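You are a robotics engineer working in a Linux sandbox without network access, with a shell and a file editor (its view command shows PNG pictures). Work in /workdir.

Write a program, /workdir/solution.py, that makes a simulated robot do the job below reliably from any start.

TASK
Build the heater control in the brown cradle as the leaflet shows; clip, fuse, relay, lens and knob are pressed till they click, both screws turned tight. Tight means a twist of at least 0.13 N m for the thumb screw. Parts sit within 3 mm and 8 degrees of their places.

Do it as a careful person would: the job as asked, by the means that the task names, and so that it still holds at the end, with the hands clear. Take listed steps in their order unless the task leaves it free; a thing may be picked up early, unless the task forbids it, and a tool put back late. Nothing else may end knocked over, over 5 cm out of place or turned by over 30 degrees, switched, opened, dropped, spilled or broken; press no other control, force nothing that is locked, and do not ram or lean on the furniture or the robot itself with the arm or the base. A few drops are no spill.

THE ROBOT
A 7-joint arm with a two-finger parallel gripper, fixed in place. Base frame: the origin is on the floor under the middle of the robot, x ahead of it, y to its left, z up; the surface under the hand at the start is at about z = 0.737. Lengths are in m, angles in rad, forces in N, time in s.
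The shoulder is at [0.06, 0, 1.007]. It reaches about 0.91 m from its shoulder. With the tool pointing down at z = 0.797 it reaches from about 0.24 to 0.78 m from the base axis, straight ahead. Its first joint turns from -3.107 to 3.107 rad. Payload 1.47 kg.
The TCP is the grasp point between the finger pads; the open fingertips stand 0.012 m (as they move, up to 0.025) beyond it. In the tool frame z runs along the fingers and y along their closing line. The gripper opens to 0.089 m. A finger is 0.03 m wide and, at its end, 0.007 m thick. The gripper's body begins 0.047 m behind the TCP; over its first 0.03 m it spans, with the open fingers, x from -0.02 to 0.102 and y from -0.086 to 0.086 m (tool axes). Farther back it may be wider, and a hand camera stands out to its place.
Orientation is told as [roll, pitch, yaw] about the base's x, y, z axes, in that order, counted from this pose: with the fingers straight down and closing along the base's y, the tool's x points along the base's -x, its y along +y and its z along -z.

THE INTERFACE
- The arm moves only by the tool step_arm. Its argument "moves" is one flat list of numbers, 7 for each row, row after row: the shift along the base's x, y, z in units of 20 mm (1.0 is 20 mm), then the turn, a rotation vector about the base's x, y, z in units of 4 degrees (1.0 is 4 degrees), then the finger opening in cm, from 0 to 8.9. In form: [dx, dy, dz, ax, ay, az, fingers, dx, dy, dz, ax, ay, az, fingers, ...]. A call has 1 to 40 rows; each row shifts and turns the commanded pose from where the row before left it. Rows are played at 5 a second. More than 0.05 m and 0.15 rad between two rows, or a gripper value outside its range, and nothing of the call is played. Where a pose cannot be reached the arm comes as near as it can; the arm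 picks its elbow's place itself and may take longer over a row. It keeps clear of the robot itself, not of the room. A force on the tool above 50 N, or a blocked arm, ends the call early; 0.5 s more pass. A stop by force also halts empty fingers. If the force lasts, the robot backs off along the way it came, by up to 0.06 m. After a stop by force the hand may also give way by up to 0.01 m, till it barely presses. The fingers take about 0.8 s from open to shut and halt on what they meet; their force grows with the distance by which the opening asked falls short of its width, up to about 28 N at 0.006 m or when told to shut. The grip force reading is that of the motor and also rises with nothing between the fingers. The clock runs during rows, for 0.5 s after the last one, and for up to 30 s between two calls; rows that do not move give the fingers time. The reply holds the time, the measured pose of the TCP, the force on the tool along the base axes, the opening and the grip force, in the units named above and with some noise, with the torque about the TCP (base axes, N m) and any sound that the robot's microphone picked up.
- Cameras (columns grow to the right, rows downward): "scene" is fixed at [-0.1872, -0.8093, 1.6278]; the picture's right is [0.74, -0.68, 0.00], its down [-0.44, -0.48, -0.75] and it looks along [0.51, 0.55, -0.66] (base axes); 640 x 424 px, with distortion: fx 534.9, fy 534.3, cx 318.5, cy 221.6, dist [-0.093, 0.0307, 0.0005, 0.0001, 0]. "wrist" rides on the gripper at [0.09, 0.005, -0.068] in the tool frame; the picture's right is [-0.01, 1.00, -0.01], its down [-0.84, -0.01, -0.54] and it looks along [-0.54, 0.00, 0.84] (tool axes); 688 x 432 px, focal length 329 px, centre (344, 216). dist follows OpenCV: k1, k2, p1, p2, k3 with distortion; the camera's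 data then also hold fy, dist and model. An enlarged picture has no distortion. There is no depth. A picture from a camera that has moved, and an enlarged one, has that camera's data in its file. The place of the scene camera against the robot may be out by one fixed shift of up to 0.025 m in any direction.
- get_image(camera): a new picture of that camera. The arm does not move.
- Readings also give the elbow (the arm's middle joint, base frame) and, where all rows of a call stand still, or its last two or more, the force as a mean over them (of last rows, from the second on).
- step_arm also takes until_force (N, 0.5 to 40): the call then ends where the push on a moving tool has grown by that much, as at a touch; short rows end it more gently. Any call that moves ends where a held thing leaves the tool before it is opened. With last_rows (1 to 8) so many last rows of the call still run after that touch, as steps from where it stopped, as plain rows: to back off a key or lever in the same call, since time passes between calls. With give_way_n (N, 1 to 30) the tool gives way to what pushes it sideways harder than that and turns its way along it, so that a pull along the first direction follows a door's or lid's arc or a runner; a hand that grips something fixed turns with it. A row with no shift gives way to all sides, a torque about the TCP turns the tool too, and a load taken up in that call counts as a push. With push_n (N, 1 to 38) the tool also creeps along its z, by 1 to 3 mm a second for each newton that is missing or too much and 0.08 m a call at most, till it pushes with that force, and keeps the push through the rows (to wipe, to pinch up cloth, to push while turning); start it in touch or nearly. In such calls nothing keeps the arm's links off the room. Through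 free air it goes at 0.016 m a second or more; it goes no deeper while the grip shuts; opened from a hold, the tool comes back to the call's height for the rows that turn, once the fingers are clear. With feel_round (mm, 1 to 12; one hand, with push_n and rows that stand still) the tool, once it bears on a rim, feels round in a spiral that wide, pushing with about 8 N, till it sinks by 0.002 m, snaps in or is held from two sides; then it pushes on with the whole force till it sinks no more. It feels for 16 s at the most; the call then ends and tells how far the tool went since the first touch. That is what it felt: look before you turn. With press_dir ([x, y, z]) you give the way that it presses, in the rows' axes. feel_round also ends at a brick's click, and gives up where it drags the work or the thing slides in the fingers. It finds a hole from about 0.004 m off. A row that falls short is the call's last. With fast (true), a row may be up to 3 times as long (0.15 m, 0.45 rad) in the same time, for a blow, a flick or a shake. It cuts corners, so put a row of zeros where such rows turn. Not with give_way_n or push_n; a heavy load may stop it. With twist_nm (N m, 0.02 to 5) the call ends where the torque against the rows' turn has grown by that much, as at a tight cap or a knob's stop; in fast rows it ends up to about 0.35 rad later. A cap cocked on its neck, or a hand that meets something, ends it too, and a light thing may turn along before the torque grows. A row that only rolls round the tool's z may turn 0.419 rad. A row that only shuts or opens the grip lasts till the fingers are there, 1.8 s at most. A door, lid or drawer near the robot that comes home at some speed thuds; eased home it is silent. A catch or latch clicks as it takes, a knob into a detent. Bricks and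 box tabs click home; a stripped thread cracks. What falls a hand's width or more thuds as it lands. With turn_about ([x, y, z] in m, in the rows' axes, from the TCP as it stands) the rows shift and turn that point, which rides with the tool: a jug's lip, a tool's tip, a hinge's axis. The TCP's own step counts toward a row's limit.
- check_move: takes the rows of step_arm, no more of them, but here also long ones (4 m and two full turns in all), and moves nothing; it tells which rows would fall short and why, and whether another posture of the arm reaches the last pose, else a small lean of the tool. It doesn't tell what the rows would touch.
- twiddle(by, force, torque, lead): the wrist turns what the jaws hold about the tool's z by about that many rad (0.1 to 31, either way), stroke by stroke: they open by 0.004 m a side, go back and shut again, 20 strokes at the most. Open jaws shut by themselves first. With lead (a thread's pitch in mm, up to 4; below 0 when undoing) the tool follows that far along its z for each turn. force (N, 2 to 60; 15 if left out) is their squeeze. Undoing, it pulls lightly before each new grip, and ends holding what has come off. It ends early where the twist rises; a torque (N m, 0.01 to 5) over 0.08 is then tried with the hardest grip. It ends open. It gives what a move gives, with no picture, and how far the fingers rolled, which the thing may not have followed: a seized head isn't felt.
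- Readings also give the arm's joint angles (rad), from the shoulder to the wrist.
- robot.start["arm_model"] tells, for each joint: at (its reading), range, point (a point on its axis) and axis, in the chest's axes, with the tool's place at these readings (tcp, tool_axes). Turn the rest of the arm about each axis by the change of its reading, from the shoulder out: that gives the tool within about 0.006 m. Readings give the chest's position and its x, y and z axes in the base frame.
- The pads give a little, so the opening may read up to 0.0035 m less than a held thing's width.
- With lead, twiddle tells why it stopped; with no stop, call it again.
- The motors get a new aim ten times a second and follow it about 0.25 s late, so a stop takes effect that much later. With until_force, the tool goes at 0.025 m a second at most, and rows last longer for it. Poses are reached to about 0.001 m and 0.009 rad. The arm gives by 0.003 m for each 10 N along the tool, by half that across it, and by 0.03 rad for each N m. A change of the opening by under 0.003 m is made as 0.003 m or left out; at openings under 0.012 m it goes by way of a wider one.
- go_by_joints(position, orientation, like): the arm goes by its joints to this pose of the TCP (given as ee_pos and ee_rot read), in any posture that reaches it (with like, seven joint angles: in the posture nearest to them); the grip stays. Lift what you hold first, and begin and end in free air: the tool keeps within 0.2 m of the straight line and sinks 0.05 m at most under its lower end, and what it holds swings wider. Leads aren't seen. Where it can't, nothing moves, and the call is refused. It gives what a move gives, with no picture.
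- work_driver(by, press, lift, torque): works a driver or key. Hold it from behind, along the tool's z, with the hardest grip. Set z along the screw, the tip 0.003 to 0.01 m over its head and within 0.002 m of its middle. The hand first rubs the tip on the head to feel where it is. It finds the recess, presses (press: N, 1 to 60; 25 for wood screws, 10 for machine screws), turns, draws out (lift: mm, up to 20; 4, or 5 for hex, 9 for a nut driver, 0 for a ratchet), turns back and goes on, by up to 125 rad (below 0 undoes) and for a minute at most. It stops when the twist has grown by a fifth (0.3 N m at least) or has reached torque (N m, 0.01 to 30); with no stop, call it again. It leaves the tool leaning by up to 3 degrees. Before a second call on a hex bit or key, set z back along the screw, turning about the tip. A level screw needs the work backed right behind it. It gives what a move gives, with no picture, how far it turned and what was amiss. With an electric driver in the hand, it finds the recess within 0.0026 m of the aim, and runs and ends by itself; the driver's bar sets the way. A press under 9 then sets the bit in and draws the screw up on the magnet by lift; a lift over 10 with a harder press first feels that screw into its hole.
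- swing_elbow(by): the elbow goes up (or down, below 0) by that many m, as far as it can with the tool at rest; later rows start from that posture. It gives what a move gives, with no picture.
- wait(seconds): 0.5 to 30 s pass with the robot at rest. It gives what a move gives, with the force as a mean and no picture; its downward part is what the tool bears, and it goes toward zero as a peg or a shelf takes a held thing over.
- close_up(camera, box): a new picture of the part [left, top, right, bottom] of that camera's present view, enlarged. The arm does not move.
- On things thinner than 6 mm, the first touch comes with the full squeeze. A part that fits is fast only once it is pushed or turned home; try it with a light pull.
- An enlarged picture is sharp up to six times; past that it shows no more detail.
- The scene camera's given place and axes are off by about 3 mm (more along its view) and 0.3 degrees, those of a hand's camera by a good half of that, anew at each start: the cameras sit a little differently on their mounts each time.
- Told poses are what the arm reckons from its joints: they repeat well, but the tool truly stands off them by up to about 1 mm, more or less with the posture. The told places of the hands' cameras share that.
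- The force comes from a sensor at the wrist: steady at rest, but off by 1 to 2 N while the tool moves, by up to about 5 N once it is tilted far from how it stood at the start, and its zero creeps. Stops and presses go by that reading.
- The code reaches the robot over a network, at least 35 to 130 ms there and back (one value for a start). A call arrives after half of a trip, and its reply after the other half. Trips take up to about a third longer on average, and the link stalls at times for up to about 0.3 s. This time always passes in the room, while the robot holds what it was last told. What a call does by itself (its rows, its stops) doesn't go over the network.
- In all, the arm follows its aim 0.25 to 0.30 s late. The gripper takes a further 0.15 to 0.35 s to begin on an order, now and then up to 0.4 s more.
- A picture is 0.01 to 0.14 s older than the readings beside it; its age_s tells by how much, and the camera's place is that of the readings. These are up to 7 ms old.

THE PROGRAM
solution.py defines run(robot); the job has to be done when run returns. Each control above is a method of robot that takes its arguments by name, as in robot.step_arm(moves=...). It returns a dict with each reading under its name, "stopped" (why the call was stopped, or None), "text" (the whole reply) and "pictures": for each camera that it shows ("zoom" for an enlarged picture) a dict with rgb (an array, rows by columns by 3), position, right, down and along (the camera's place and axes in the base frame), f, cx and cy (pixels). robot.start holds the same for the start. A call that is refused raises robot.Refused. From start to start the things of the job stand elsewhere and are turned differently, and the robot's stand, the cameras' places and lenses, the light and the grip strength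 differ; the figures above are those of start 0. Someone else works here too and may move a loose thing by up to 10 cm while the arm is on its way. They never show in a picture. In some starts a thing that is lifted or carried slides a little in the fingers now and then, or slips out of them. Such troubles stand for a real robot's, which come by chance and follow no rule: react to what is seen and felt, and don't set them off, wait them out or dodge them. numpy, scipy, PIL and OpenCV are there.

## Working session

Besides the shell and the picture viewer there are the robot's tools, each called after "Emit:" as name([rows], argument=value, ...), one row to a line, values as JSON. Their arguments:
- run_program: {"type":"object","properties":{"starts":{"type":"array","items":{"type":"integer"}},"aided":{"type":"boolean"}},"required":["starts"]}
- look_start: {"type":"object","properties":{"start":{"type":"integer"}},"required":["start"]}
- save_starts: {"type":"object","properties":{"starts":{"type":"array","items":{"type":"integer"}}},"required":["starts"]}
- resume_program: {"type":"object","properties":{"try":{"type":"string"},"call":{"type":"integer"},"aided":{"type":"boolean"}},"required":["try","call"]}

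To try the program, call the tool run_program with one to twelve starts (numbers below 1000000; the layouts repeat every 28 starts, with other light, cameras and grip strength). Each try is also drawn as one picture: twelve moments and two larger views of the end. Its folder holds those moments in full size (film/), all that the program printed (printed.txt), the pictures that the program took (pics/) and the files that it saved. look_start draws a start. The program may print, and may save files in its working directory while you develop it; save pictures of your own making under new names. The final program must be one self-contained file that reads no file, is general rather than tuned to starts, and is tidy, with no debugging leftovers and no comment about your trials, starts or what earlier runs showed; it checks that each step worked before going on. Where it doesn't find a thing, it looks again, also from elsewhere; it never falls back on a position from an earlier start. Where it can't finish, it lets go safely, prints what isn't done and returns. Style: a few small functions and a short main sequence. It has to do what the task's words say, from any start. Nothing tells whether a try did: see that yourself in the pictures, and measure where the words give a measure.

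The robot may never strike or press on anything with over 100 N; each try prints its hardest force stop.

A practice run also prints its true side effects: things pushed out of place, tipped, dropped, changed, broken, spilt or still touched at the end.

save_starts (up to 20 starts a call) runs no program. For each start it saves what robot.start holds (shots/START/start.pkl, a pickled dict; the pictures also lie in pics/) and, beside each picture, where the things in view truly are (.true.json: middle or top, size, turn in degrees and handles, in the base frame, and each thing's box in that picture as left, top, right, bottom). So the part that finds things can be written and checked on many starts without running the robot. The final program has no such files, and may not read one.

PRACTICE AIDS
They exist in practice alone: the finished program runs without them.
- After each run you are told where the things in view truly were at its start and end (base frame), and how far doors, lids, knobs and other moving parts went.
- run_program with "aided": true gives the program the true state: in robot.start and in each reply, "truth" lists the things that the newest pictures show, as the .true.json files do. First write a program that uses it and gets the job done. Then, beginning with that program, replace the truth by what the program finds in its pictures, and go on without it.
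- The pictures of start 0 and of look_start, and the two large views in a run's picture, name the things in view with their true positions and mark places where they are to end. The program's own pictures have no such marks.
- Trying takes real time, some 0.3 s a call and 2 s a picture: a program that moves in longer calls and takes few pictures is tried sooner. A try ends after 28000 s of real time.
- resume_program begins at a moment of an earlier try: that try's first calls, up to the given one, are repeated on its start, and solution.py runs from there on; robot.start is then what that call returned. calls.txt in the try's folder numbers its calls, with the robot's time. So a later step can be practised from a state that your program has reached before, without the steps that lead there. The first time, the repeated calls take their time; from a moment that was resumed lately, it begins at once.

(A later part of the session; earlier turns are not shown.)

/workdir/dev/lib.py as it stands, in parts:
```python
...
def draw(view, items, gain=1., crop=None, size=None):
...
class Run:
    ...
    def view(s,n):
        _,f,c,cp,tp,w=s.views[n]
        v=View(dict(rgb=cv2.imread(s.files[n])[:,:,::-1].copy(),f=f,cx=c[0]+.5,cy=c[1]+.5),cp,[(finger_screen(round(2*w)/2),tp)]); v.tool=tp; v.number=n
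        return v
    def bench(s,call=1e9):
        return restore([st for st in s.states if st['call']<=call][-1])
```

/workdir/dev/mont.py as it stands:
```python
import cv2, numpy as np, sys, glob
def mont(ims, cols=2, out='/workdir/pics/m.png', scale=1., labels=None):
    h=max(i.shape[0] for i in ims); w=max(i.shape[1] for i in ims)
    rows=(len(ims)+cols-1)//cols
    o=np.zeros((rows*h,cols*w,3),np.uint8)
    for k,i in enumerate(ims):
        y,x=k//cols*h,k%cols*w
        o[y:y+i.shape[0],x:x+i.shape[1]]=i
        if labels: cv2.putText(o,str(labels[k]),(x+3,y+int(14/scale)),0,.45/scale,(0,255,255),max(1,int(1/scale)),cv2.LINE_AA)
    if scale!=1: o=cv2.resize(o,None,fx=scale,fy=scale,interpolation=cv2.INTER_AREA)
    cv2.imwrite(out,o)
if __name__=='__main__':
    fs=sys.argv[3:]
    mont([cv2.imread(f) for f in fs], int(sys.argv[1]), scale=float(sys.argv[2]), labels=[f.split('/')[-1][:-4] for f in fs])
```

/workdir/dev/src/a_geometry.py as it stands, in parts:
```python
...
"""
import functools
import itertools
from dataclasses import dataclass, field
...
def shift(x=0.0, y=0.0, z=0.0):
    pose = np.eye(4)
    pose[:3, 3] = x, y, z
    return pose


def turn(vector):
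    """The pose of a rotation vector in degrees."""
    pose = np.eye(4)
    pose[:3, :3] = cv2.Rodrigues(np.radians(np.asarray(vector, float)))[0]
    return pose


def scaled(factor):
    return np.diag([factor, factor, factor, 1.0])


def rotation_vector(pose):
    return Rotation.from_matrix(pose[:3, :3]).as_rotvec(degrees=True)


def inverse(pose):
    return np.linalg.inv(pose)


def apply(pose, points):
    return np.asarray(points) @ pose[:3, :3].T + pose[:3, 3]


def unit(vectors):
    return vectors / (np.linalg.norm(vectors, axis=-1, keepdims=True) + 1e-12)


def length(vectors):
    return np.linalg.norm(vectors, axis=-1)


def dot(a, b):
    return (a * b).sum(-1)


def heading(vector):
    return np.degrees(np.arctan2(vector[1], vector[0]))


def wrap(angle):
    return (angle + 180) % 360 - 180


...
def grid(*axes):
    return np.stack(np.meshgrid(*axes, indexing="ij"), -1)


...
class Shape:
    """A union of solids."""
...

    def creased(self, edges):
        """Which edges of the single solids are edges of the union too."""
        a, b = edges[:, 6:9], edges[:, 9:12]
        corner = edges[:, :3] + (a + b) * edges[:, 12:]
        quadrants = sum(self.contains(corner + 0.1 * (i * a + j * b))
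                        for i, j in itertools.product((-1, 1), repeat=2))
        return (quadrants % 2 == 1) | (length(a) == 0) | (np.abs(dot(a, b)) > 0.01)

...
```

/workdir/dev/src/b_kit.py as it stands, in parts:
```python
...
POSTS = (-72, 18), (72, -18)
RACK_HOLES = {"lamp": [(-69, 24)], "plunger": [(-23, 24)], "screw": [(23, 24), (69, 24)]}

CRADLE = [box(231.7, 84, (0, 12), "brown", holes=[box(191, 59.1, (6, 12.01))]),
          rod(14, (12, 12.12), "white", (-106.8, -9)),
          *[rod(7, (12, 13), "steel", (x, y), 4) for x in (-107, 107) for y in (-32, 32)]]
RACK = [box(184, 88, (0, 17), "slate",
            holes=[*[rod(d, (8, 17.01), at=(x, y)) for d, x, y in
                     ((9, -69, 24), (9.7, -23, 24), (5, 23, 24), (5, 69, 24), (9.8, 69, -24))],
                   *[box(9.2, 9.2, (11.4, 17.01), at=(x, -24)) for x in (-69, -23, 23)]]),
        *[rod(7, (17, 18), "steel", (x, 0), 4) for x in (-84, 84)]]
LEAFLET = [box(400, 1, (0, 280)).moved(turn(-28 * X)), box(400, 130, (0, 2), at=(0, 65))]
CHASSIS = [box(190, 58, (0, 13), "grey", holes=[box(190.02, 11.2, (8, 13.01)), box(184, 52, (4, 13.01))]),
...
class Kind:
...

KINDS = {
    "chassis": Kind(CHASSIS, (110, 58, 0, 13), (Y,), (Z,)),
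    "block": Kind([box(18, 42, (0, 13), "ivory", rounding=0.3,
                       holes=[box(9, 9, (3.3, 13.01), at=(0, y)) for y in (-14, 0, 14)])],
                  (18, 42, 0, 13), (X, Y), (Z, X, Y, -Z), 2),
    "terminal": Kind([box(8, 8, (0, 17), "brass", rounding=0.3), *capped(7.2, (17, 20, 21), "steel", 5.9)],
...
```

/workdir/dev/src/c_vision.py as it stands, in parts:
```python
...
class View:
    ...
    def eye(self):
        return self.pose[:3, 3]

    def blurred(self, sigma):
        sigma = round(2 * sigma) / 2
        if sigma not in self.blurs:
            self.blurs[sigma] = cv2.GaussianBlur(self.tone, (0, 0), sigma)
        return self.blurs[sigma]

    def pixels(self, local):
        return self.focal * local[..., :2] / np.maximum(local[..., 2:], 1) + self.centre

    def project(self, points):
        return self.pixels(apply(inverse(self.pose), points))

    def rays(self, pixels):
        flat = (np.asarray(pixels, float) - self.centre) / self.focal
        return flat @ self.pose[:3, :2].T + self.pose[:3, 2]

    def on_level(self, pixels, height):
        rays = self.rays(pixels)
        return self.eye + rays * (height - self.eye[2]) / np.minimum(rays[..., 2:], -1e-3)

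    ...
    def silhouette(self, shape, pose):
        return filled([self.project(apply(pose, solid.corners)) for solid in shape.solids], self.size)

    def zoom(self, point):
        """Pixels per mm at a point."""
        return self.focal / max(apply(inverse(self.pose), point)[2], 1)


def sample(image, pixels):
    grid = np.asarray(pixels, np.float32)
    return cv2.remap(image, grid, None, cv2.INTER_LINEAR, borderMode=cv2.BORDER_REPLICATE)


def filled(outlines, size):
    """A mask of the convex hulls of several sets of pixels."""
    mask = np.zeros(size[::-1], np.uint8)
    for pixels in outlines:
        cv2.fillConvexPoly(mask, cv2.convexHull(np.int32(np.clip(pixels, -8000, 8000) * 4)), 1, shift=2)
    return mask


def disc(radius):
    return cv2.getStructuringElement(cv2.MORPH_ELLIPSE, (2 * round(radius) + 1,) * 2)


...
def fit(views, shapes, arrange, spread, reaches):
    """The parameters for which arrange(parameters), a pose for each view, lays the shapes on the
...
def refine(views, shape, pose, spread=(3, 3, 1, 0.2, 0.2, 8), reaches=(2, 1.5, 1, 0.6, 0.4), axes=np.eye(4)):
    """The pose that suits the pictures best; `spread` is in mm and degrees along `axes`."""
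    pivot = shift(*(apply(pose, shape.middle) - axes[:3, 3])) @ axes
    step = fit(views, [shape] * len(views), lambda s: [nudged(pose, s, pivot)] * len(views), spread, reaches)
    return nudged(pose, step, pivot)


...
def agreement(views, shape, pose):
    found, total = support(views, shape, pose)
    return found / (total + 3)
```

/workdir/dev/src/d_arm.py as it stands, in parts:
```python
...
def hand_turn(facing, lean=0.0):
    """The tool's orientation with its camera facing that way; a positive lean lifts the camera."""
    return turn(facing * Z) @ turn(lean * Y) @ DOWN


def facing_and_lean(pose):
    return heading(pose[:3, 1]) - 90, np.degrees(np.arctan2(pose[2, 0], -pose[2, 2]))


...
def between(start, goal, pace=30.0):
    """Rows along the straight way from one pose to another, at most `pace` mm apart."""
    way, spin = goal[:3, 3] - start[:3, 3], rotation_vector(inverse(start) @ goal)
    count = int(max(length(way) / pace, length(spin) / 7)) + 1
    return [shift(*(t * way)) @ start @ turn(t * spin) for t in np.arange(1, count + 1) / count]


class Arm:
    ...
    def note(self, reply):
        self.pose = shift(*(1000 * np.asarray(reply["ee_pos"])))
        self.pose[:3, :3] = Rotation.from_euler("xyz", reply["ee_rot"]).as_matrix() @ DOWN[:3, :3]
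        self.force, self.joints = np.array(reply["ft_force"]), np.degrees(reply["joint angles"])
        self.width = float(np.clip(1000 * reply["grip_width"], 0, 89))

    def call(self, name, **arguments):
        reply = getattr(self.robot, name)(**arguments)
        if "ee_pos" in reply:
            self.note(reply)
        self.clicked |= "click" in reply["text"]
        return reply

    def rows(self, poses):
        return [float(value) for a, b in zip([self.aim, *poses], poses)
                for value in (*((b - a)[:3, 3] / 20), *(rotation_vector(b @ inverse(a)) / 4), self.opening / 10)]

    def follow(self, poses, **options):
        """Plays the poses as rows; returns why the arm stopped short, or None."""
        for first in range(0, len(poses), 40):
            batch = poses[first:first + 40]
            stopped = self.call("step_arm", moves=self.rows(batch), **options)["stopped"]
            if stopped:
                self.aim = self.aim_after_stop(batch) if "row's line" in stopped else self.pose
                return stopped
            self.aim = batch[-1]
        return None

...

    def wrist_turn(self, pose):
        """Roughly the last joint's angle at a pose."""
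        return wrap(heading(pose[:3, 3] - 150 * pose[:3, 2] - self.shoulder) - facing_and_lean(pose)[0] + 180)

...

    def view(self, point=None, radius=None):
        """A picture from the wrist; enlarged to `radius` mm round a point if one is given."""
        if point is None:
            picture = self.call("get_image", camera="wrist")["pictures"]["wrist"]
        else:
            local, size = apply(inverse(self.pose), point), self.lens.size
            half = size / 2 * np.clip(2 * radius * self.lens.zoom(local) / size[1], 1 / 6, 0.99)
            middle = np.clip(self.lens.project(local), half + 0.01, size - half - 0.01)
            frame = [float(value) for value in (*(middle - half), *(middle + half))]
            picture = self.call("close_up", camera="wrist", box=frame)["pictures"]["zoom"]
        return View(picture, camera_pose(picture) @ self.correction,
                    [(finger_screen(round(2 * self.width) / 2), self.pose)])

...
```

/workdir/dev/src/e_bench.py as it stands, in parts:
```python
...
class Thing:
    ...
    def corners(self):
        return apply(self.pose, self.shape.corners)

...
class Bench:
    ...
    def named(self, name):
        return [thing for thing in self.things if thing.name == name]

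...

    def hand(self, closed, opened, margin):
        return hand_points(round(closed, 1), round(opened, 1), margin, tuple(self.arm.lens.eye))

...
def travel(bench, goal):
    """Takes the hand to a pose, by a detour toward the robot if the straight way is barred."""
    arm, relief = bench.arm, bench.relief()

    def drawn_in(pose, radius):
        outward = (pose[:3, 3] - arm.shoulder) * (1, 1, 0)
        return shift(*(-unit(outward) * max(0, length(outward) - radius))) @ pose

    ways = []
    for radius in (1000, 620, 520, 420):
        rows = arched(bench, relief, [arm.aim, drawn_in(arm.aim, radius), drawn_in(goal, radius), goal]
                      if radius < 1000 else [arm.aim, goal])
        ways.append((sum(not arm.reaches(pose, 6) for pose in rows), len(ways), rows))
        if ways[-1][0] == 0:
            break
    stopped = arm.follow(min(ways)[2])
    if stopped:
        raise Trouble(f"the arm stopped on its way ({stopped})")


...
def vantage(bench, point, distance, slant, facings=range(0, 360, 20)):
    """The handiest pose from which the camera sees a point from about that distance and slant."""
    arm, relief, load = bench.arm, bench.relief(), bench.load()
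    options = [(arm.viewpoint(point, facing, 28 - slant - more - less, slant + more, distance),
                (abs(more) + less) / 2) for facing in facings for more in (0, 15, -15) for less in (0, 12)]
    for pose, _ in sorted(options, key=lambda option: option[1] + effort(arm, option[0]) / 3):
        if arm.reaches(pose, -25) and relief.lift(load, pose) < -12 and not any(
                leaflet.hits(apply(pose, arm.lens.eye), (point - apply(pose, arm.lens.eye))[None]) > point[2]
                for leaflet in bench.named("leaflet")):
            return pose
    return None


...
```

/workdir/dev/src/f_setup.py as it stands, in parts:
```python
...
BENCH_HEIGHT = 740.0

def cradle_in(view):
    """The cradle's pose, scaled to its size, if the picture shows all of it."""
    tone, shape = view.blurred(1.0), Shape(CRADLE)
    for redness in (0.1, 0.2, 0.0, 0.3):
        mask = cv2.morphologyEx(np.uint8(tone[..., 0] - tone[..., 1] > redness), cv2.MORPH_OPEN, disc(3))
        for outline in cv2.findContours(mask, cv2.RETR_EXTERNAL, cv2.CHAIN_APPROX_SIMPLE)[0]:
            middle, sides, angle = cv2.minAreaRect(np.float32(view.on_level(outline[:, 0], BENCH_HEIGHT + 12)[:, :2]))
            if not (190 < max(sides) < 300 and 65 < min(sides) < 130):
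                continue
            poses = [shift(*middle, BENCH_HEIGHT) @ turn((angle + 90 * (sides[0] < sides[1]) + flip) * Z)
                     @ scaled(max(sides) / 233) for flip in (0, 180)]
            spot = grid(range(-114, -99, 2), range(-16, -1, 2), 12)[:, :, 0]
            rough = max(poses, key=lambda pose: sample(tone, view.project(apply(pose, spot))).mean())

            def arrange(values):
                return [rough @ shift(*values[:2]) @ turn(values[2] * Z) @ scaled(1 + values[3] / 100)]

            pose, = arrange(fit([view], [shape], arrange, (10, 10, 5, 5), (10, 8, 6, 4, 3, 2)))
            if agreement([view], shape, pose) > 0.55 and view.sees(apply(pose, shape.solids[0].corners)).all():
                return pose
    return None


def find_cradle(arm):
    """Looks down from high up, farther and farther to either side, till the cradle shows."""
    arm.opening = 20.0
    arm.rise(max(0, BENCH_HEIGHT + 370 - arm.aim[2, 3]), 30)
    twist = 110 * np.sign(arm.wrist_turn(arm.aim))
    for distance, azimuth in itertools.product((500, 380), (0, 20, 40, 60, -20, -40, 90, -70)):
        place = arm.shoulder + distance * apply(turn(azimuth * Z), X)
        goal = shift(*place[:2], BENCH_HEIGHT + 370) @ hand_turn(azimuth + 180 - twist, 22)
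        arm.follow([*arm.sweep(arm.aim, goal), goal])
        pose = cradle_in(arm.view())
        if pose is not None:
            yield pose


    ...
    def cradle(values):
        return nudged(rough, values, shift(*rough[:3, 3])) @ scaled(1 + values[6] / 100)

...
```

```bash
cd /workdir && for s in 1 3 4 6 7 12; do cat runs/014_start$s/log.txt; done; python3 dev/mont.py 3 0.7 $(ls runs/014_start1/pics/*_wrist.png | tail -3); tail -22 runs/014_start1/text.txt | cut -c1-400; tail -3 runs/014_start1/calls.txt | cut -c1-200
```

```text
[26 t39 c1 r22] cal [-1.01 -0.72  3.96  0.19 -0.19  0.09 -0.28  0.53  0.78 -5.6   0.16  0.12 -0.12] [0.7  0.75 0.71 0.78 0.82 0.83 0.64 0.57 0.6 ]
[26 t44 c1 r23] cal [ 0.21 -2.22  0.84  0.02 -0.21 -0.09  0.21 -0.88  2.51 -2.77  0.23 -0.11  0.09] [0.78 0.78 0.7  0.85 0.85 0.84 0.7  0.67 0.71]
[29 t54 c1 r28] SAVE met
[31 t59 c1 r30] at -340 230 [ 85.43  41.31 -24.58  77.29  62.28  39.48 -70.3 ] -31.86 [-80.  43.]
[37 t62 c2 r34] at -340 -40 [105.6   10.08 -28.71 112.19  35.12  42.69 -64.8 ] -41.12 [-60.  28.]
[43 t66 c2 r37] at 0 0 [ 91.27  -8.71 -44.12 131.61  17.7   32.09 -46.98] -34.2 [-100.   28.]
[49 t70 c2 r41] at 340 -40 [ 73.63   5.33 -60.5  121.52  30.88  34.09 -48.59] -26.55 [-140.   28.]
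[55 t74 c2 r44] at 340 230 [ 56.38  39.3  -39.3   88.18  68.98  29.68 -60.22] -15.49 [-140.   43.]
[26 t46 c1 r24] cal [-2.22 -0.97  3.32 -0.02 -0.13  0.2  -0.35 -1.47  0.93 -3.09  0.2   0.01 -0.15] [0.71 0.75 0.73 0.86 0.84 0.84 0.76 0.68 0.71]
[29 t55 c1 r28] SAVE met
[31 t59 c1 r30] at -340 230 [ 84.4   45.89 -17.48  71.51  37.18  24.58 -31.8 ] -8.38 [-100.   43.]
[37 t63 c1 r34] at -340 -40 [ 94.88  14.09 -15.81 107.89  23.38  33.92 -36.1 ] -20.18 [-80.  28.]
[43 t67 c2 r37] at 0 0 [ 79.41  -1.32 -27.79 127.6    7.68  25.78 -14.73] -9.2 [-120.   28.]
[49 t71 c2 r41] at 340 -40 [ 58.73   6.42 -39.02 120.21   8.42  27.22  -5.67] 0.34 [-160.   28.]
[55 t75 c2 r44] at 340 230 [ 54.32  42.11 -29.91  83.19  23.2   17.99  -0.8 ] 11.4 [-160.   43.]
[24 t40 c1 r22] cal [-0.85 -0.37 -5.85 -0.15 -0.09  0.27  0.85 -0.44 -0.3   1.34 -0.06 -0.11 -0.19] [0.82 0.74 0.77 0.86 0.89 0.85 0.82 0.73 0.8 ]
[27 t49 c1 r26] SAVE met
[29 t53 c1 r28] at -340 230 [ 49.1   44.69  -2.29  66.69  47.21  49.79 -77.52] -50.81 [-80.  43.]
[35 t56 c1 r31] at -340 -40 [ 60.28  10.03  -2.58 109.21  32.6   51.62 -80.67] -60.41 [-60.  28.]
[41 t60 c2 r35] at 0 0 [ 41.6    1.2  -17.02 120.49  32.6   46.29 -75.52] -54.25 [-100.   28.]
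[47 t64 c2 r39] at 340 -40 [ 26.99  16.5  -34.49 105.02  40.39  47.5  -69.21] -43.5 [-140.   28.]
[53 t68 c2 r42] at 340 230 [ 20.4   46.41 -22.4   68.41  59.82  42.23 -67.49] -33.55 [-140.   43.]
[24 t41 c1 r23] cal [ 1.09  1.98 -5.38  0.    0.08  0.03  2.27 -0.86  2.21 -5.55  0.09  0.15  0.03] [0.81 0.78 0.76 0.88 0.88 0.85 0.77 0.64 0.62]
[27 t50 c1 r27] SAVE met
[29 t55 c1 r29] at -340 230 [ 72.08  44.29 -14.73  63.31  11.69  45.49  -2.29] 3.14 [-120.   28.]
[35 t59 c1 r33] at -340 -40 [ 79.01  -4.53  -7.62 131.61   7.51  25.38 -14.38] -9.2 [-100.   28.]
[41 t63 c2 r36] at 0 0 [ 57.52 -13.29 -21.6  139.92  -5.9   24.69   0.  ] -4.48 [-140.   28.]
[47 t67 c2 r40] at 340 -40 [ 37.7    4.93 -34.32 122.1    1.89  25.61   2.69] 3.6 [-180.   28.]
[53 t70 c2 r43] at 340 230 [ 23.32  33.58 -10.2   91.5   33.12  14.21 -32.03] -7.37 [-160.   43.]
[24 t43 c1 r22] cal [ 0.53  0.28 -0.92 -0.04  0.08  0.15  0.35  0.82  1.01 -1.19  0.11 -0.05 -0.02] [0.77 0.8  0.78 0.84 0.9  0.89 0.78 0.69 0.8 ]
[27 t52 c1 r26] SAVE met
[29 t56 c1 r28] at -340 230 [ 56.32  46.58 -14.9   64.23  56.89  54.32 -79.98] -50.69 [-80.  43.]
[35 t59 c2 r31] at -340 -40 [ 73.11  10.6  -17.07 108.52  35.58  53.69 -82.79] -60.97 [-60.  28.]
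[41 t63 c2 r35] at 0 0 [ 53.97   4.18 -30.48 117.28  34.72  48.01 -77.01] -54.37 [-100.   28.]
[47 t67 c2 r39] at 340 -40 [ 35.41  23.78 -46.12  99.01  48.13  52.6  -71.28] -42.56 [-140.   28.]
[53 t70 c2 r42] at 340 230 [ 24.12  52.88 -32.09  60.22  66.69  47.61 -65.6 ] -32.65 [-140.   43.]
joint angles: [0.812, 0.923, 0.625, 0.335, -1.023, 2.573, 2.416]
elbow: [0.2159, 0.2092, 1.1502]
out of reach, approached as far as the arm can: row 40 (row 40: the arm is stretched; short by 0.001 m and 0.07 rad)
joints allow a turn about the tool's z of: [0.698, -5.411]
chest position: [0.0004, -0.0, 1.007]
chest axes: [[1.0, 0.0, 0.0], [0.0, 1.0, 0.0], [0.0, 0.0, 1.0]]
=== 33 step_arm {} 6 
 time: 62.4
ee_pos: [0.4361, 0.3106, 1.1137]
ee_rot: [-0.003, 0.735, 1.407]
ft_force: [0.0, -0.3, -0.2]
wrist_torque: [0.04, 0.0, -0.04]
grip_width: 0.0204
finger_force: 0.0
joint angles: [0.808, 0.92, 0.623, 0.34, -1.019, 2.571, 2.417]
elbow: [0.2172, 0.2081, 1.1501]
out of reach, approached as far as the arm can: row 1 (row 1: the arm is stretched; short by 0.0 m and 0.105 rad)
joints allow a turn about the tool's z of: [0.698, -5.411]
chest position: [0.0004, -0.0001, 1.007]
chest axes: [[1.0, 0.0, 0.0], [0.0, 1.0, 0.0], [0.0, 0.0, 1.0]]
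=== 34 get_image {'camera': 'wrist'} 0 
 taken
32 61.6 s step_arm
33 62.4 s step_arm
34 62.5 s get_image
```

View /workdir/pics/m.png

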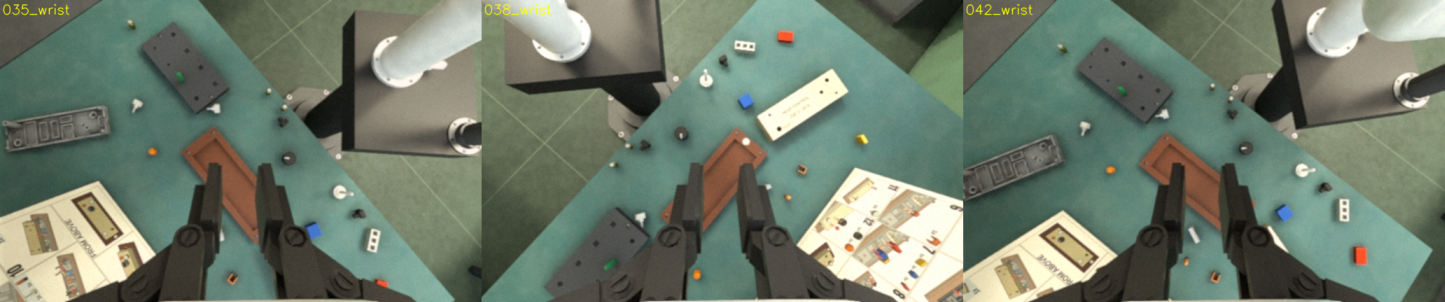

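```bash
cd /workdir && python3 - <<'E'
p='/workdir/dev/src/d_arm.py'; s=open(p).read()
a=s.index('    def wrist_turn(self'); b=s.index('    def view(self')
s=s[:a]+'''    def posture(self, pose):
        """With the elbow up: the wrist's place from the shoulder, and the last two joints' angles."""
        axis = pose[:3, 2]
        behind = pose[:3, 3] - 247 * axis - self.shoulder
        forearm = unit(behind)
        for _ in range(4):
            aside = unit(forearm - (forearm @ axis) * axis)
            wrist = behind - 76 * aside
            stretch, ahead = length(wrist), unit(wrist)
            drop = np.arccos(min(1, (351 ** 2 + stretch ** 2 - 298 ** 2) / (2 * 351 * stretch))) + 0.222
            forearm = np.cos(drop) * ahead - np.sin(drop) * unit(Z - ahead[2] * ahead)
        bend = np.degrees(np.arccos(forearm @ axis)) * np.sign(aside @ (ahead + Z))
        return wrist, bend, heading(aside @ pose[:3, :2] * (1, -1))

    def wrist_turn(self, pose):
        return self.posture(pose)[2]

    def reaches(self, pose, slack=0.0):
        wrist, bend, twist = self.posture(pose)
        return (length(wrist) < 632 + slack and length(wrist[:2]) > 130 - slack
                and 24 - slack < bend < 140 + slack and abs(twist) < 158 + slack)

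    def sweep(self, start, goal):
        """Rows from one pose to another that turn the hand the way its last joint allows."""
        (facing, lean), (last_facing, last_lean) = facing_and_lean(start), facing_and_lean(goal)
        (wrist, _, twist), (last_wrist, _, last_twist) = self.posture(start), self.posture(goal)
        spin = wrap(heading(last_wrist) - heading(wrist)) - last_twist + twist
        spin += wrap(last_facing - facing - spin)
        way = goal[:3, 3] - start[:3, 3]
        count = int(max(length(way) / 35, np.hypot(spin, last_lean - lean) / 7.5)) + 1
        poses = [shift(*(start[:3, 3] + t * way)) @ hand_turn(facing + t * spin, lean + t * (last_lean - lean))
                 for t in np.arange(1, count) / count]
        return [pose for a, b in zip([start, *poses], [*poses, goal]) for pose in between(a, b, 36)]

'''+s[b:]
s=s.replace("length(spin) / 7))","length(spin) / 8))")
s=s.replace('''            stopped = self.call("step_arm", moves=self.rows(batch), **options)["stopped"]
''','''            reply = self.call("step_arm", moves=self.rows(batch), **options)
            stopped = reply["stopped"] or ("out of reach" if "out of reach" in reply["text"] else None)
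''')
open(p,'w').write(s)
p='/workdir/dev/src/f_setup.py'; s=open(p).read()
a=s.index('def cradle_in'); b=s.index('def find_cradle')
s=s[:a]+'''def brown_boards(view):
    """Rough poses, scaled to size, of the reddish patches that could be the cradle."""
    tone = view.blurred(1.0)
    for redness in (0.1, 0.2, 0.0, 0.3):
        mask = cv2.morphologyEx(np.uint8(tone[..., 0] - tone[..., 1] > redness), cv2.MORPH_OPEN, disc(3))
        for outline in cv2.findContours(mask, cv2.RETR_EXTERNAL, cv2.CHAIN_APPROX_SIMPLE)[0]:
            middle, sides, angle = cv2.minAreaRect(np.float32(view.on_level(outline[:, 0], BENCH_HEIGHT + 12)[:, :2]))
            if 190 < max(sides) < 300 and 65 < min(sides) < 130:
                for yaw in (0, 180) if sides[0] > sides[1] else (90, 270):
                    yield shift(*middle, BENCH_HEIGHT) @ turn((angle + yaw) * Z) @ scaled(max(sides) / 233)


def cradle_in(view):
    """The cradle's pose, scaled to its size, if the picture shows it with its white dot."""
    shape = Shape(CRADLE)
    dot_and_rim = shape.solids[1].corners.mean(0) + [[0 * Y, 20 * Y]]
    for rough in brown_boards(view):
        def arrange(values):
            return [rough @ shift(*values[:2]) @ turn(values[2] * Z) @ scaled(1 + values[3] / 100)]

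        pose, = arrange(fit([view], [shape], arrange, (10, 10, 5, 5), (10, 8, 6, 4, 3, 2)))
        white, brown = sample(view.tone[..., 2], view.project(apply(pose, dot_and_rim)))[0]
        if agreement([view], shape, pose) > 0.55 and white > brown + 0.4:
            return pose
    return None


'''+s[b:]
open(p,'w').write(s)
p='/workdir/dev/src/e_bench.py'; s=open(p).read()
s=s.replace('''        return shift(*(-unit(outward) * max(0, length(outward) - radius))) @ pose
''','''        place = pose[:3, 3] - unit(outward) * max(0, length(outward) - radius)
        return shift(*place) @ hand_turn(facing_and_lean(pose)[0])
''').replace("(1000, 620, 520, 420)","(1000, 660, 560, 460)").replace("arm.reaches(pose, -25)","arm.reaches(pose, -5)")
open(p,'w').write(s)
E
cat > /tmp/w.py <<'E'
import sys; sys.path.insert(0,'/workdir/dev')
from lib import *
import re
r=Run('014_start1')
for n in list(r.views)[:2]:
    p=cradle_in(r.view(n)); print(n,r.files[n],None if p is None else (p[:3,3],heading(p[:3,0]),length(p[:3,0])))
err=[]
for s in (3,4,6,7,12):
    r=Run(f'014_start{s}'); b=r.bench(); L=b.things[1]; print(s,b.scale,apply(inverse(b.frame),L.pose[:3,3]),heading(L.pose[:3,0]),2*L.shape.high[0],L.middle)
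    for blk in open(r.dir+'/text.txt').read().split('===')[1:]:
        if 'ee_pos' in blk:
            g=lambda k:eval(re.search(k+r': (\[.*?\])',blk).group(1))
            b.arm.note({'ee_pos':g('ee_pos'),'ee_rot':g('ee_rot'),'ft_force':[0,0,0],'joint angles':g('joint angles'),'grip_width':0})
            w,be,tw=b.arm.posture(b.arm.pose); err.append((be,b.arm.joints[5],tw,b.arm.joints[6],b.arm.joints[2]))
err=np.array(err); d=np.abs(wrap(err[:,2]-err[:,3])); print(np.percentile(d,[50,90,100])); print(err[np.argsort(-d)[:6]])
E
python3 /tmp/w.py; grep -c "out of reach" runs/014*/text.txt
```

```text
4 /workdir/runs/014_start1/pics/004_wrist.png (array([437.82, 309.86, 740.  ]), np.float64(-47.21140962991914), np.float64(1.063564692515474))
6 /workdir/runs/014_start1/pics/007_wrist.png (array([437.52, 311.19, 740.  ]), np.float64(-47.12762112752437), np.float64(1.0712760040374987))
3 0.9866182470837391 [ -5.21 150.93   0.  ] -59.224475283165916 402.40259043601566 [541.57 589.47 865.2 ]
4 0.9593555437299154 [ 28.84 245.53   0.  ] -53.185409510233654 421.70886367592624 [660.54 679.89 873.64]
6 0.9617465815358976 [109.52 224.62   0.  ] -44.95169023274182 407.96468663788346 [812.84 430.22 860.23]
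7 0.9904424146795341 [ 80.47 228.3    0.  ] -53.01727968147123 395.1392023626878 [758.74 446.22 856.73]
12 0.9372566568009923 [ 34.95 218.89   0.  ] -49.61861604920201 462.0347676686374 [780.59 493.08 881.86]
[ 5.07 12.15 31.26]
[[ 17.89  17.99  30.46  -0.8  -29.91]
 [ 15.92  29.68 -45.96 -60.22 -39.3 ]
 [ 53.52  56.32 119.83 105.71 -40.68]
 [ 53.52  56.32 119.83 105.71 -40.68]
 [ 53.52  56.32 119.83 105.71 -40.68]
 [ 53.51  56.32 119.83 105.71 -40.68]]
runs/014_start1/text.txt:2
runs/014_start12/text.txt:0
runs/014_start3/text.txt:0
runs/014_start4/text.txt:0
runs/014_start6/text.txt:0
runs/014_start7/text.txt:0
```

```bash
cd /workdir && sed -i 's/box(400, 130, (0, 2), at=(0, 65))/box(400, 170, (0, 2), at=(0, 85))/' dev/src/b_kit.py && cat > dev/src/g_search.py <<'E'


# ---------------------------------------------------------------- finding the loose parts

def ground_heights(bench, view):
    """For each pixel, how high over the bench a loose part would lie there; -1 where that is not to be seen."""
    area = apply(inverse(view.pose) @ bench.frame, grid(*(np.linspace(*span, 15) for span in bench.AREA), 0))
    heights = filled([view.pixels(area[area[..., 2] > 40])], view.size) - np.float32(1)
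    for thing in sorted(bench.things, key=lambda thing: thing.middle[2]):
        mask = view.silhouette(thing.shape, thing.pose)
        if mask.any():
            fringe = 6 if thing.name == "leaflet" else 1
            heights[cv2.dilate(mask, disc(1.5 + fringe * min(view.zoom(thing.middle), 8))) > 0] = -1
            if thing.fixed and thing.name in ("cradle", "rack", "chassis", "cover"):
                hits = thing.hits(view.eye, view.rays(np.argwhere(mask)[:, ::-1]))
                heights[mask > 0] = np.round(np.maximum(hits - bench.level, -1), 1)
    for shape, pose in view.screens:
        heights[cv2.dilate(view.silhouette(shape, pose), disc(4)) > 0] = -1
    return heights


def contrast(view, heights):
    """How much each pixel stands out from the ground round it; over 1 it shows something else."""
    tone, result = view.blurred(1.0), np.full(heights.shape, np.nan, np.float32)
    levels, counts = np.unique(heights[heights >= 0], return_counts=True)
    for level in levels[counts > 300]:
        ground = cv2.erode(np.uint8(heights == level), disc(2 if level else 0)) > 0
        if ground.any():
            plain = np.where(ground[..., None], tone, np.median(tone[ground], 0))
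            coarse = cv2.medianBlur(np.uint8((plain[4::8, 4::8] - 3.2) * 100 + 0.5), 61)
            gap = tone - cv2.resize(np.float32(coarse) / 100 + 3.2, tuple(view.size))
            light = gap.mean(-1)
            result[ground] = np.max([length(gap - light[..., None]) / 0.16, light / 0.35, -light / 0.55], 0)[ground]
    return result
E
cat > /tmp/w.py <<'E'
import sys; sys.path.insert(0,'/workdir/dev')
from lib import *
ims=[]
for s,k in ((4,5),(4,10),(12,10),(7,15)):
    r=Run(f'014_start{s}'); b=r.bench(); ns=[n for n in r.views if n>r.states[0]['call']]
    v=r.view(ns[k]); t=time.time(); h=ground_heights(b,v); c=contrast(v,h); print(time.time()-t)
    o=np.dstack([np.where(np.isnan(c),90,np.clip(c,0,1)*150),np.clip(np.nan_to_num(c),0,1)*150,np.where(c>1,255,np.clip(np.nan_to_num(c),0,1)*150)]).astype(np.uint8)
    ims+=[v.rgb[:,:,::-1],o]
mont(ims,2,scale=.9)
E
python3 /tmp/w.py
```

```text
0.06755638122558594
0.06273031234741211
0.06559419631958008
0.061084747314453125
```

View /workdir/pics/m.png

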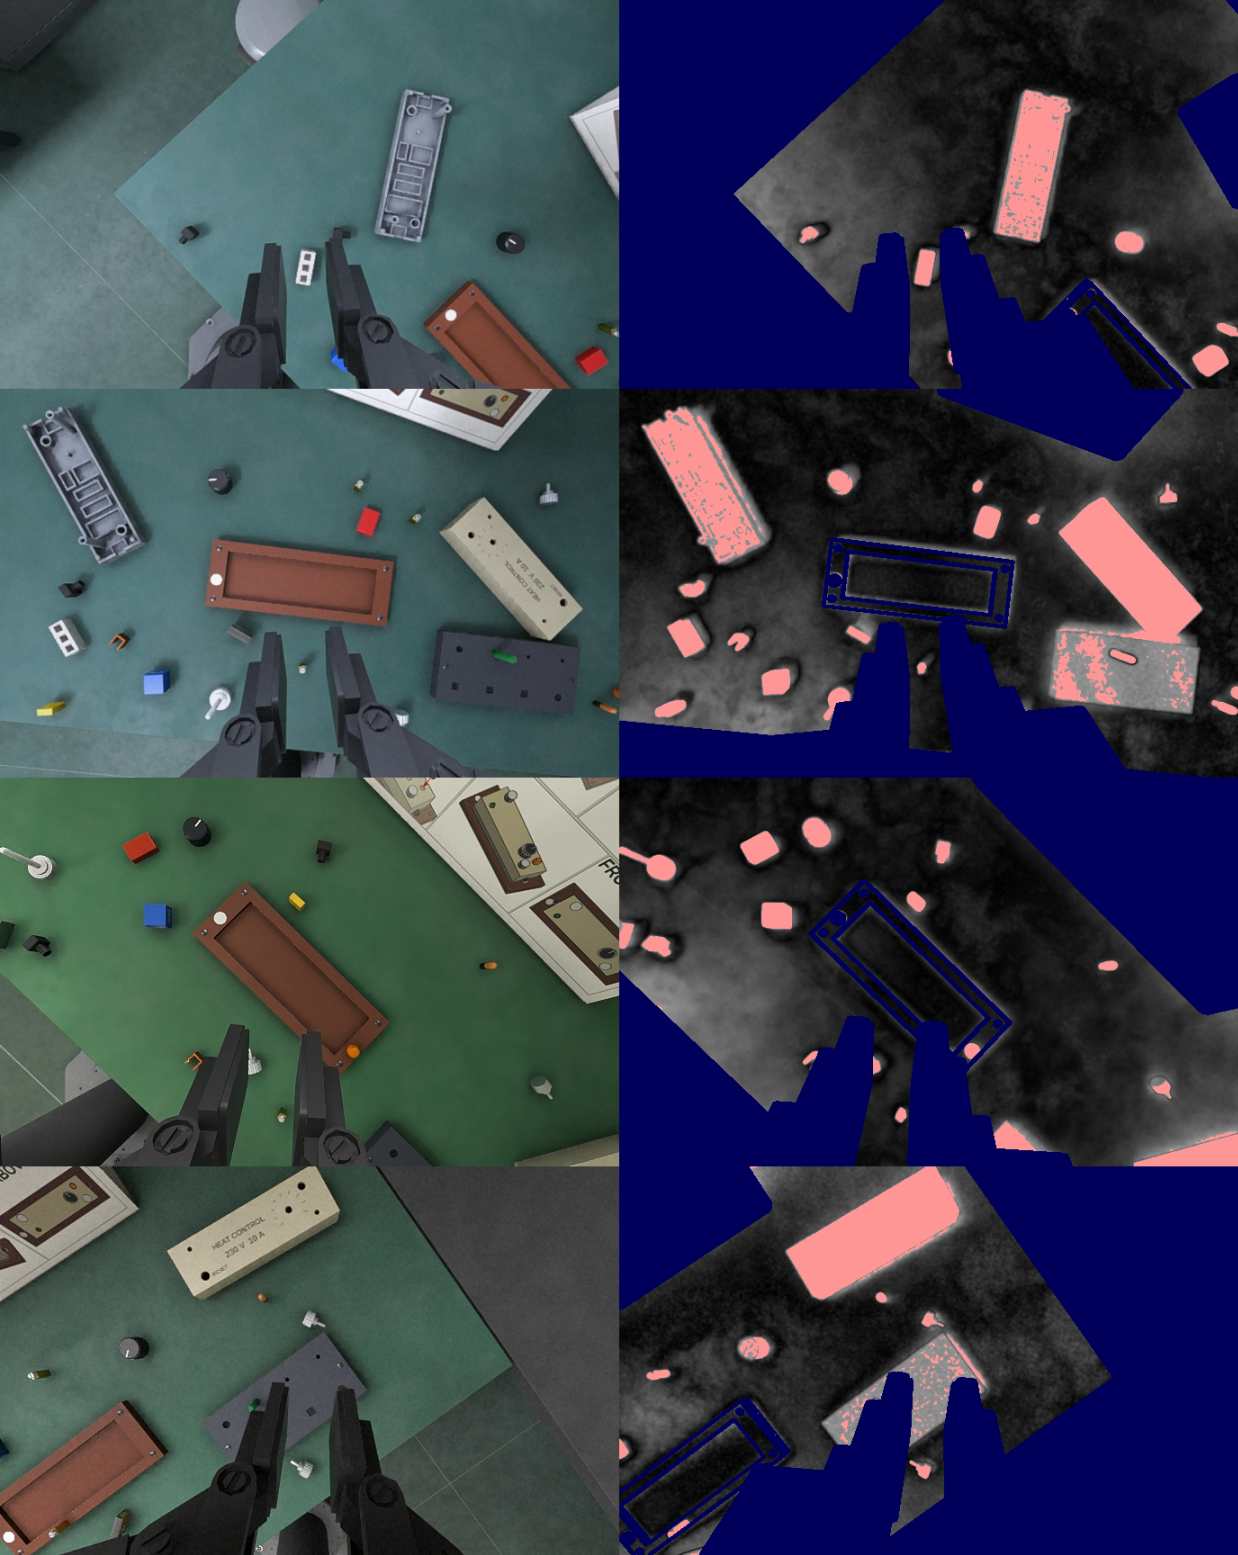

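```bash
cd /workdir && python3 - <<'E'
p='/workdir/dev/src/g_search.py'; s=open(p).read()
a=s.index('def contrast')
s=s[:a]+'''def unlikeness(tone, ground):
    """How much a tone differs from the ground's; shade and sheen count for little."""
    gap, shade = tone - ground, 1 - 20 * np.exp(-ground)
    light = dot(gap, shade) / dot(shade, shade)
    return np.max([length(gap - light[..., None] * shade) / 0.09, light / 0.45, -light / 0.9], 0)


def contrast(view, heights):
    """How much each pixel stands out from the ground round it; over 1 it shows something else."""
    tone, result = view.blurred(1.0), np.full(heights.shape, np.nan, np.float32)
    coarse = tone[2::4, 2::4]
    levels, counts = np.unique(heights[heights >= 0], return_counts=True)
    for level in levels[counts > 300]:
        region = cv2.erode(np.uint8(heights == level), disc(2 if level else 0)) > 0
        if region[2::4, 2::4].sum() > 10:
            ground = typical = np.median(tone[region], 0)
            for sigma in (16, 8, 8):
                weight = np.float32(region[2::4, 2::4] & (unlikeness(coarse, ground) < 0.8))
                ground = typical + cv2.GaussianBlur((coarse - typical) * weight[..., None], (0, 0), sigma) \\
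                    / (cv2.GaussianBlur(weight, (0, 0), sigma)[..., None] + 1e-3)
            result[region] = unlikeness(tone[region], cv2.resize(ground, tuple(view.size))[region])
    return result
'''
open(p,'w').write(s)
E
sed -i 's/ims+=\[v.rgb\[:,:,::-1\],o\]/ims+=[o]/; s/(7,15))/(7,15),(6,10),(3,10))/; s/mont(ims,2,scale=.9)/mont(ims,3,scale=.7)/' /tmp/w.py; python3 /tmp/w.py
```

```text
0.05592775344848633
0.06749391555786133
0.06463956832885742
0.05482316017150879
0.06407332420349121
0.06371140480041504
```

View /workdir/pics/m.png

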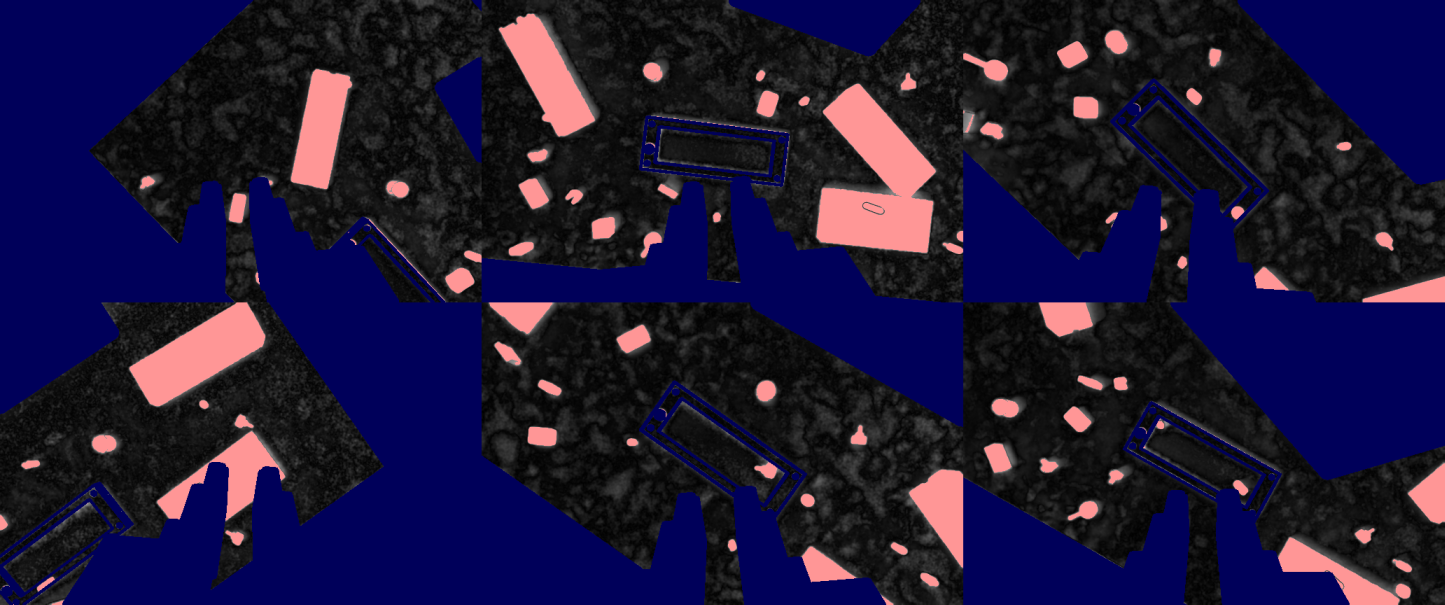

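```bash
cd /workdir && python3 - <<'E'
p='/workdir/dev/src/b_kit.py'; s=open(p).read()
s=s.replace('''RACK_HOLES = {"lamp": [(-69, 24)], "plunger": [(-23, 24)], "screw": [(23, 24), (69, 24)]}''',
'''RACK_PLACES = {"lamp": [(-69, 24, 8)], "plunger": [(-23, 24, 8)], "screw": [(23, 24, 8), (69, 24, 8)],
               "terminal": [(x, -24, 11.4) for x in (-69, -23, 23)], "lens": [(69, -24, 14.5)]}''')
s=s.replace('''KINDS = {
''','''KINDS = {
    "rack": Kind(RACK, (), (), (Z,)),
''')
open(p,'w').write(s)
p='/workdir/dev/src/a_geometry.py'; s=open(p).read()
s=s.replace("import functools\n","import copy\nimport functools\n")
s=s.replace('''def rotation_vector(pose):''','''def tipped(start, goal):
    """The least turn that takes one direction to another."""
    axis = np.cross(start, goal)
    return turn(np.degrees(np.arctan2(length(axis), start @ goal)) * (unit(axis) if length(axis) > 1e-9 else X))


def rotation_vector(pose):''')
s=s.replace('''    def creased(self, edges):''','''    def lying(self, pose):
        """The pose's orientation, with the shape's middle over the origin and its lowest point at zero."""
        return shift(*-apply(pose, self.middle)[:2], -apply(pose, self.corners)[:, 2].min()) @ pose

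    def creased(self, edges):''')
open(p,'w').write(s)
p='/workdir/dev/src/e_bench.py'; s=open(p).read()
s=s.replace('''    def hand(self, closed''','''    def screened(self, view, thing):
        """The view, with those other things as screens that may hide some of this one."""
        view, sight = copy.copy(view), unit(thing.middle - view.eye)
        view.screens = view.screens + [
            (other.shape, other.pose) for other in self.things if other is not thing
            and length(np.cross(apply(other.pose, other.shape.edges[:, :3]) - view.eye, sight)).min()
            < thing.shape.radius + min(other.shape.radius / 3, 30)]
        return view

    def hand(self, closed''')
open(p,'w').write(s)
E
cat >> dev/src/g_search.py <<'E'


@dataclass
class Patch:
    """Pixels that show something unknown."""
    mask: np.ndarray
    places: list        # where it would lie on each of the levels round it
    area: float
    radius: float


def patches(bench, view):
    """The unknown things that a picture shows whole, largest first, and the picture's contrast."""
    heights = ground_heights(bench, view)
    standing_out = contrast(view, heights)
    mask = cv2.morphologyEx(np.uint8(standing_out > 1), cv2.MORPH_OPEN, disc(1))
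    gap = 2 + 2 * view.focal / (view.eye[2] - bench.level)
    count, labels = cv2.connectedComponents(cv2.morphologyEx(mask, cv2.MORPH_CLOSE, disc(gap)) & ~(standing_out < 0.6))
    border = np.pad(view.silhouette(*view.screens[0])[1:-1, 1:-1], 1, constant_values=1)
    found = []
    for label in set(range(1, count)) - set(np.unique(labels[cv2.dilate(border, disc(6)) > 0])):
        inside = labels == label
        pixels = np.argwhere(inside)[:, ::-1]
        levels, shares = np.unique(heights[inside & (mask > 0)], return_counts=True)
        places = [view.on_level(pixels.mean(0), bench.level + levels[i]) for i in np.argsort(-shares)[:2]]
        if places and len(pixels) > 20 * view.zoom(places[0]) ** 2:
            zoom = view.zoom(places[0])
            found.append(Patch(inside, places, len(pixels) / zoom ** 2, length(pixels - pixels.mean(0)).max() / zoom))
    return sorted(found, key=lambda patch: -patch.area), standing_out


def outline_matches(bench, view, patch, evidence):
    """For each kind of part, way of lying and turn: how well its silhouette covers the patch, and where."""
    zoom, half = view.zoom(patch.places[0]), 40
    ratio = 24 / (zoom * max(patch.radius, 12))
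    middle = view.project(patch.places[0])
    window = sample(cv2.GaussianBlur(evidence, (0, 0), 0.4 / ratio),
                    middle + grid(range(-half - 12, half + 12), range(-half - 12, half + 12))[..., ::-1] / ratio)
    for place, (name, shape) in itertools.product(patch.places, bench.shapes.items()):
        if not 0.25 * patch.radius < shape.radius < 1.5 * patch.radius + 14:
            continue
        for up in KINDS[name].ups:
            rest = shape.lying(tipped(up, Z))
            foot = [*view.on_level(middle, place[2] + apply(rest, shape.middle)[2])[:2], place[2]]
            for yaw in range(0, 360 // (KINDS[name].alike if abs(up[2]) == 1 else 1), 5 if shape.radius > 50 else 15):
                pose = shift(*foot) @ turn(yaw * Z) @ rest
                local = inverse(view.pose) @ pose
                stencil = filled([(view.pixels(apply(local, solid.corners)) - middle) * ratio + half
                                  for solid in shape.solids], (2 * half, 2 * half))
                _, cover, _, at = cv2.minMaxLoc(cv2.matchTemplate(window, np.float32(stencil), cv2.TM_CCORR))
                way = view.on_level(middle + (np.array(at) - 12) / ratio, place[2]) - place
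                yield cover / (stencil.sum() + patch.area * (zoom * ratio) ** 2), Thing(name, shape, shift(*way) @ pose)


def guesses(bench, view, patch, evidence):
    """The likeliest parts and poses for a patch, no two of them nearly the same."""
    chosen = [Thing(name, bench.shapes[name], rack.pose @ shift(*(bench.scale * np.array(place))))
              for rack in bench.named("rack") for name, places in RACK_PLACES.items() for place in places]
    chosen = [thing for thing in chosen if (view.silhouette(thing.shape, thing.pose) & patch.mask).any()]
    matches = sorted(outline_matches(bench, view, patch, evidence), key=lambda match: -match[0])
    for cover, thing in matches:
        if len(chosen) == 24 or cover < 0.75 * matches[0][0]:
            break
        rivals = [other.pose for other in chosen if other.name == thing.name]
        if len(rivals) < 8 and all(np.trace(pose[:3, :3].T @ thing.pose[:3, :3]) < 2.6
                                   or abs(pose[2, 3] - thing.pose[2, 3]) > 2 for pose in rivals):
            chosen.append(thing)
    return chosen


def colours(view, thing):
    """The colour that each of a thing's solids should have, and the tone that it shows, on a grid of pixels."""
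    pixels = np.argwhere(view.silhouette(thing.shape, thing.pose))[:, ::-1]
    pixels, back = pixels[::1 + len(pixels) // 400], inverse(thing.pose)
    depths = thing.shape.depths(apply(back, view.eye), view.rays(pixels) @ back[:3, :3].T)
    met = np.isfinite(depths.min(0))
    names = np.array([solid.colour for solid in thing.shape.solids])[depths.argmin(0)]
    return names[met], view.blurred(1.0)[pixels[met, 1], pixels[met, 0]]


def identify(bench, view, patch, standing_out):
    """The part that a patch shows, with a measure of how sure that is."""
    evidence = np.float32(np.where(patch.mask, 1, np.where(standing_out < 0.8, -1, 0)))
    rated = []
    for thing in guesses(bench, view, patch, evidence):
        views, rough = [bench.screened(view, thing)], 1.2 + thing.shape.radius / 30
        thing.pose = refine(views, thing.shape, thing.pose, (3, 3, 0.3, 0.2, 0.2, 10), (rough, 0.7 * rough, 1, 0.6))
        outline = view.silhouette(thing.shape, thing.pose) > 0
        overlap = (outline & patch.mask).sum() / (outline & (evidence < 0) | patch.mask).sum()
        rated.append((agreement(views, thing.shape, thing.pose), overlap, thing))
    return sorted(rated, key=lambda r: -r[0] - r[1])
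E
cat > /tmp/w.py <<'E'
import sys; sys.path.insert(0,'/workdir/dev')
from lib import *
out=[]
for s in map(int,sys.argv[1:]):
    ims=[];labs=[]
    r=Run(f'014_start{s}'); b=r.bench(); ns=[n for n in r.views if n>r.states[0]['call']]; t0=time.time()
    for big in (1,0):
      for k,n in enumerate(ns):
        if (k%5==0)!=big: continue
        v=r.view(n); ps,c=patches(b,v)
        for p in ps:
            if (p.area>5000)!=big: continue
            t=time.time(); R=identify(b,v,p,c)
            if not R: continue
            a,o,th=R[0]; alt=[x for x in R if x[2].name!=th.name][:1]
            print(s,n,f'{p.area:.0f} {time.time()-t:.1f}s',th.name,th.pose[2,:3].round(),f'{a:.2f} {o:.2f}',[(x[2].name,round(float(x[0]),2),round(float(x[1]),2)) for x in alt])
            ims.append(draw(v,[(th.shape,th.pose)],crop=1.6,size=200)); labs.append(f'{th.name} {a:.2f} {o:.2f}')
            if a>.45: th.fixed=th.name=='rack'; b.things.append(th); out.append((s,th.name,a,o,*colours(v,th)))
    print(time.time()-t0,len(b.things))
    mont(ims,7,labels=labs)
pickle.dump(out,open('/tmp/col.pkl','wb'))
E
python3 /tmp/w.py 4
```

```text
4 37 11884 0.3s chassis [ 0. -0.  1.] 0.69 0.99 [('cover', 0.51, 0.89)]
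4 43 32572 1.1s cover [-0. -0.  1.] 0.80 0.46 [('rack', 0.71, 0.51)]
4 38 324 0.6s grommet [0. 0. 1.] 0.92 0.88 [('screw', 0.45, 0.85)]
4 40 872 0.6s block [ 0. -0. -1.] 0.91 0.96 [('cut-out', 0.63, 0.67)]
4 44 980 0.6s relay [ 1. -0.  0.] 0.95 0.97 [('knob', 0.49, 0.85)]
4 44 308 0.5s lamp [1. 0. 0.] 0.63 0.60 [('terminal', 0.48, 0.65)]
4 44 306 0.6s clip [ 0.  1. -0.] 0.91 0.80 [('lens', 0.43, 0.62)]
4 44 123 0.4s terminal [-0. -0. -1.] 0.75 0.91 [('lamp', 0.53, 0.8)]
4 45 639 0.6s knob [ 1.  0. -0.] 0.44 0.87 [('fuse', 0.46, 0.83)]
4 47 850 0.7s fuse [1. 0. 0.] 0.88 0.90 [('relay', 0.71, 0.79)]
4 47 163 0.5s terminal [ 0. -0.  1.] 0.73 0.95 [('lens', 0.44, 0.82)]
4 47 143 0.5s terminal [ 0. -0.  1.] 0.73 0.92 [('lamp', 0.58, 0.8)]
4 52 205 0.6s lens [-0. -0.  1.] 0.65 0.80 [('clip', 0.35, 0.83)]
4 52 98 0.4s lamp [ 0. -0.  1.] 0.76 0.79 [('terminal', 0.58, 0.78)]
4 56 284 0.6s screw [ 1.  0. -0.] 0.90 0.94 [('grommet', 0.63, 0.82)]
10.735178470611572 16
```

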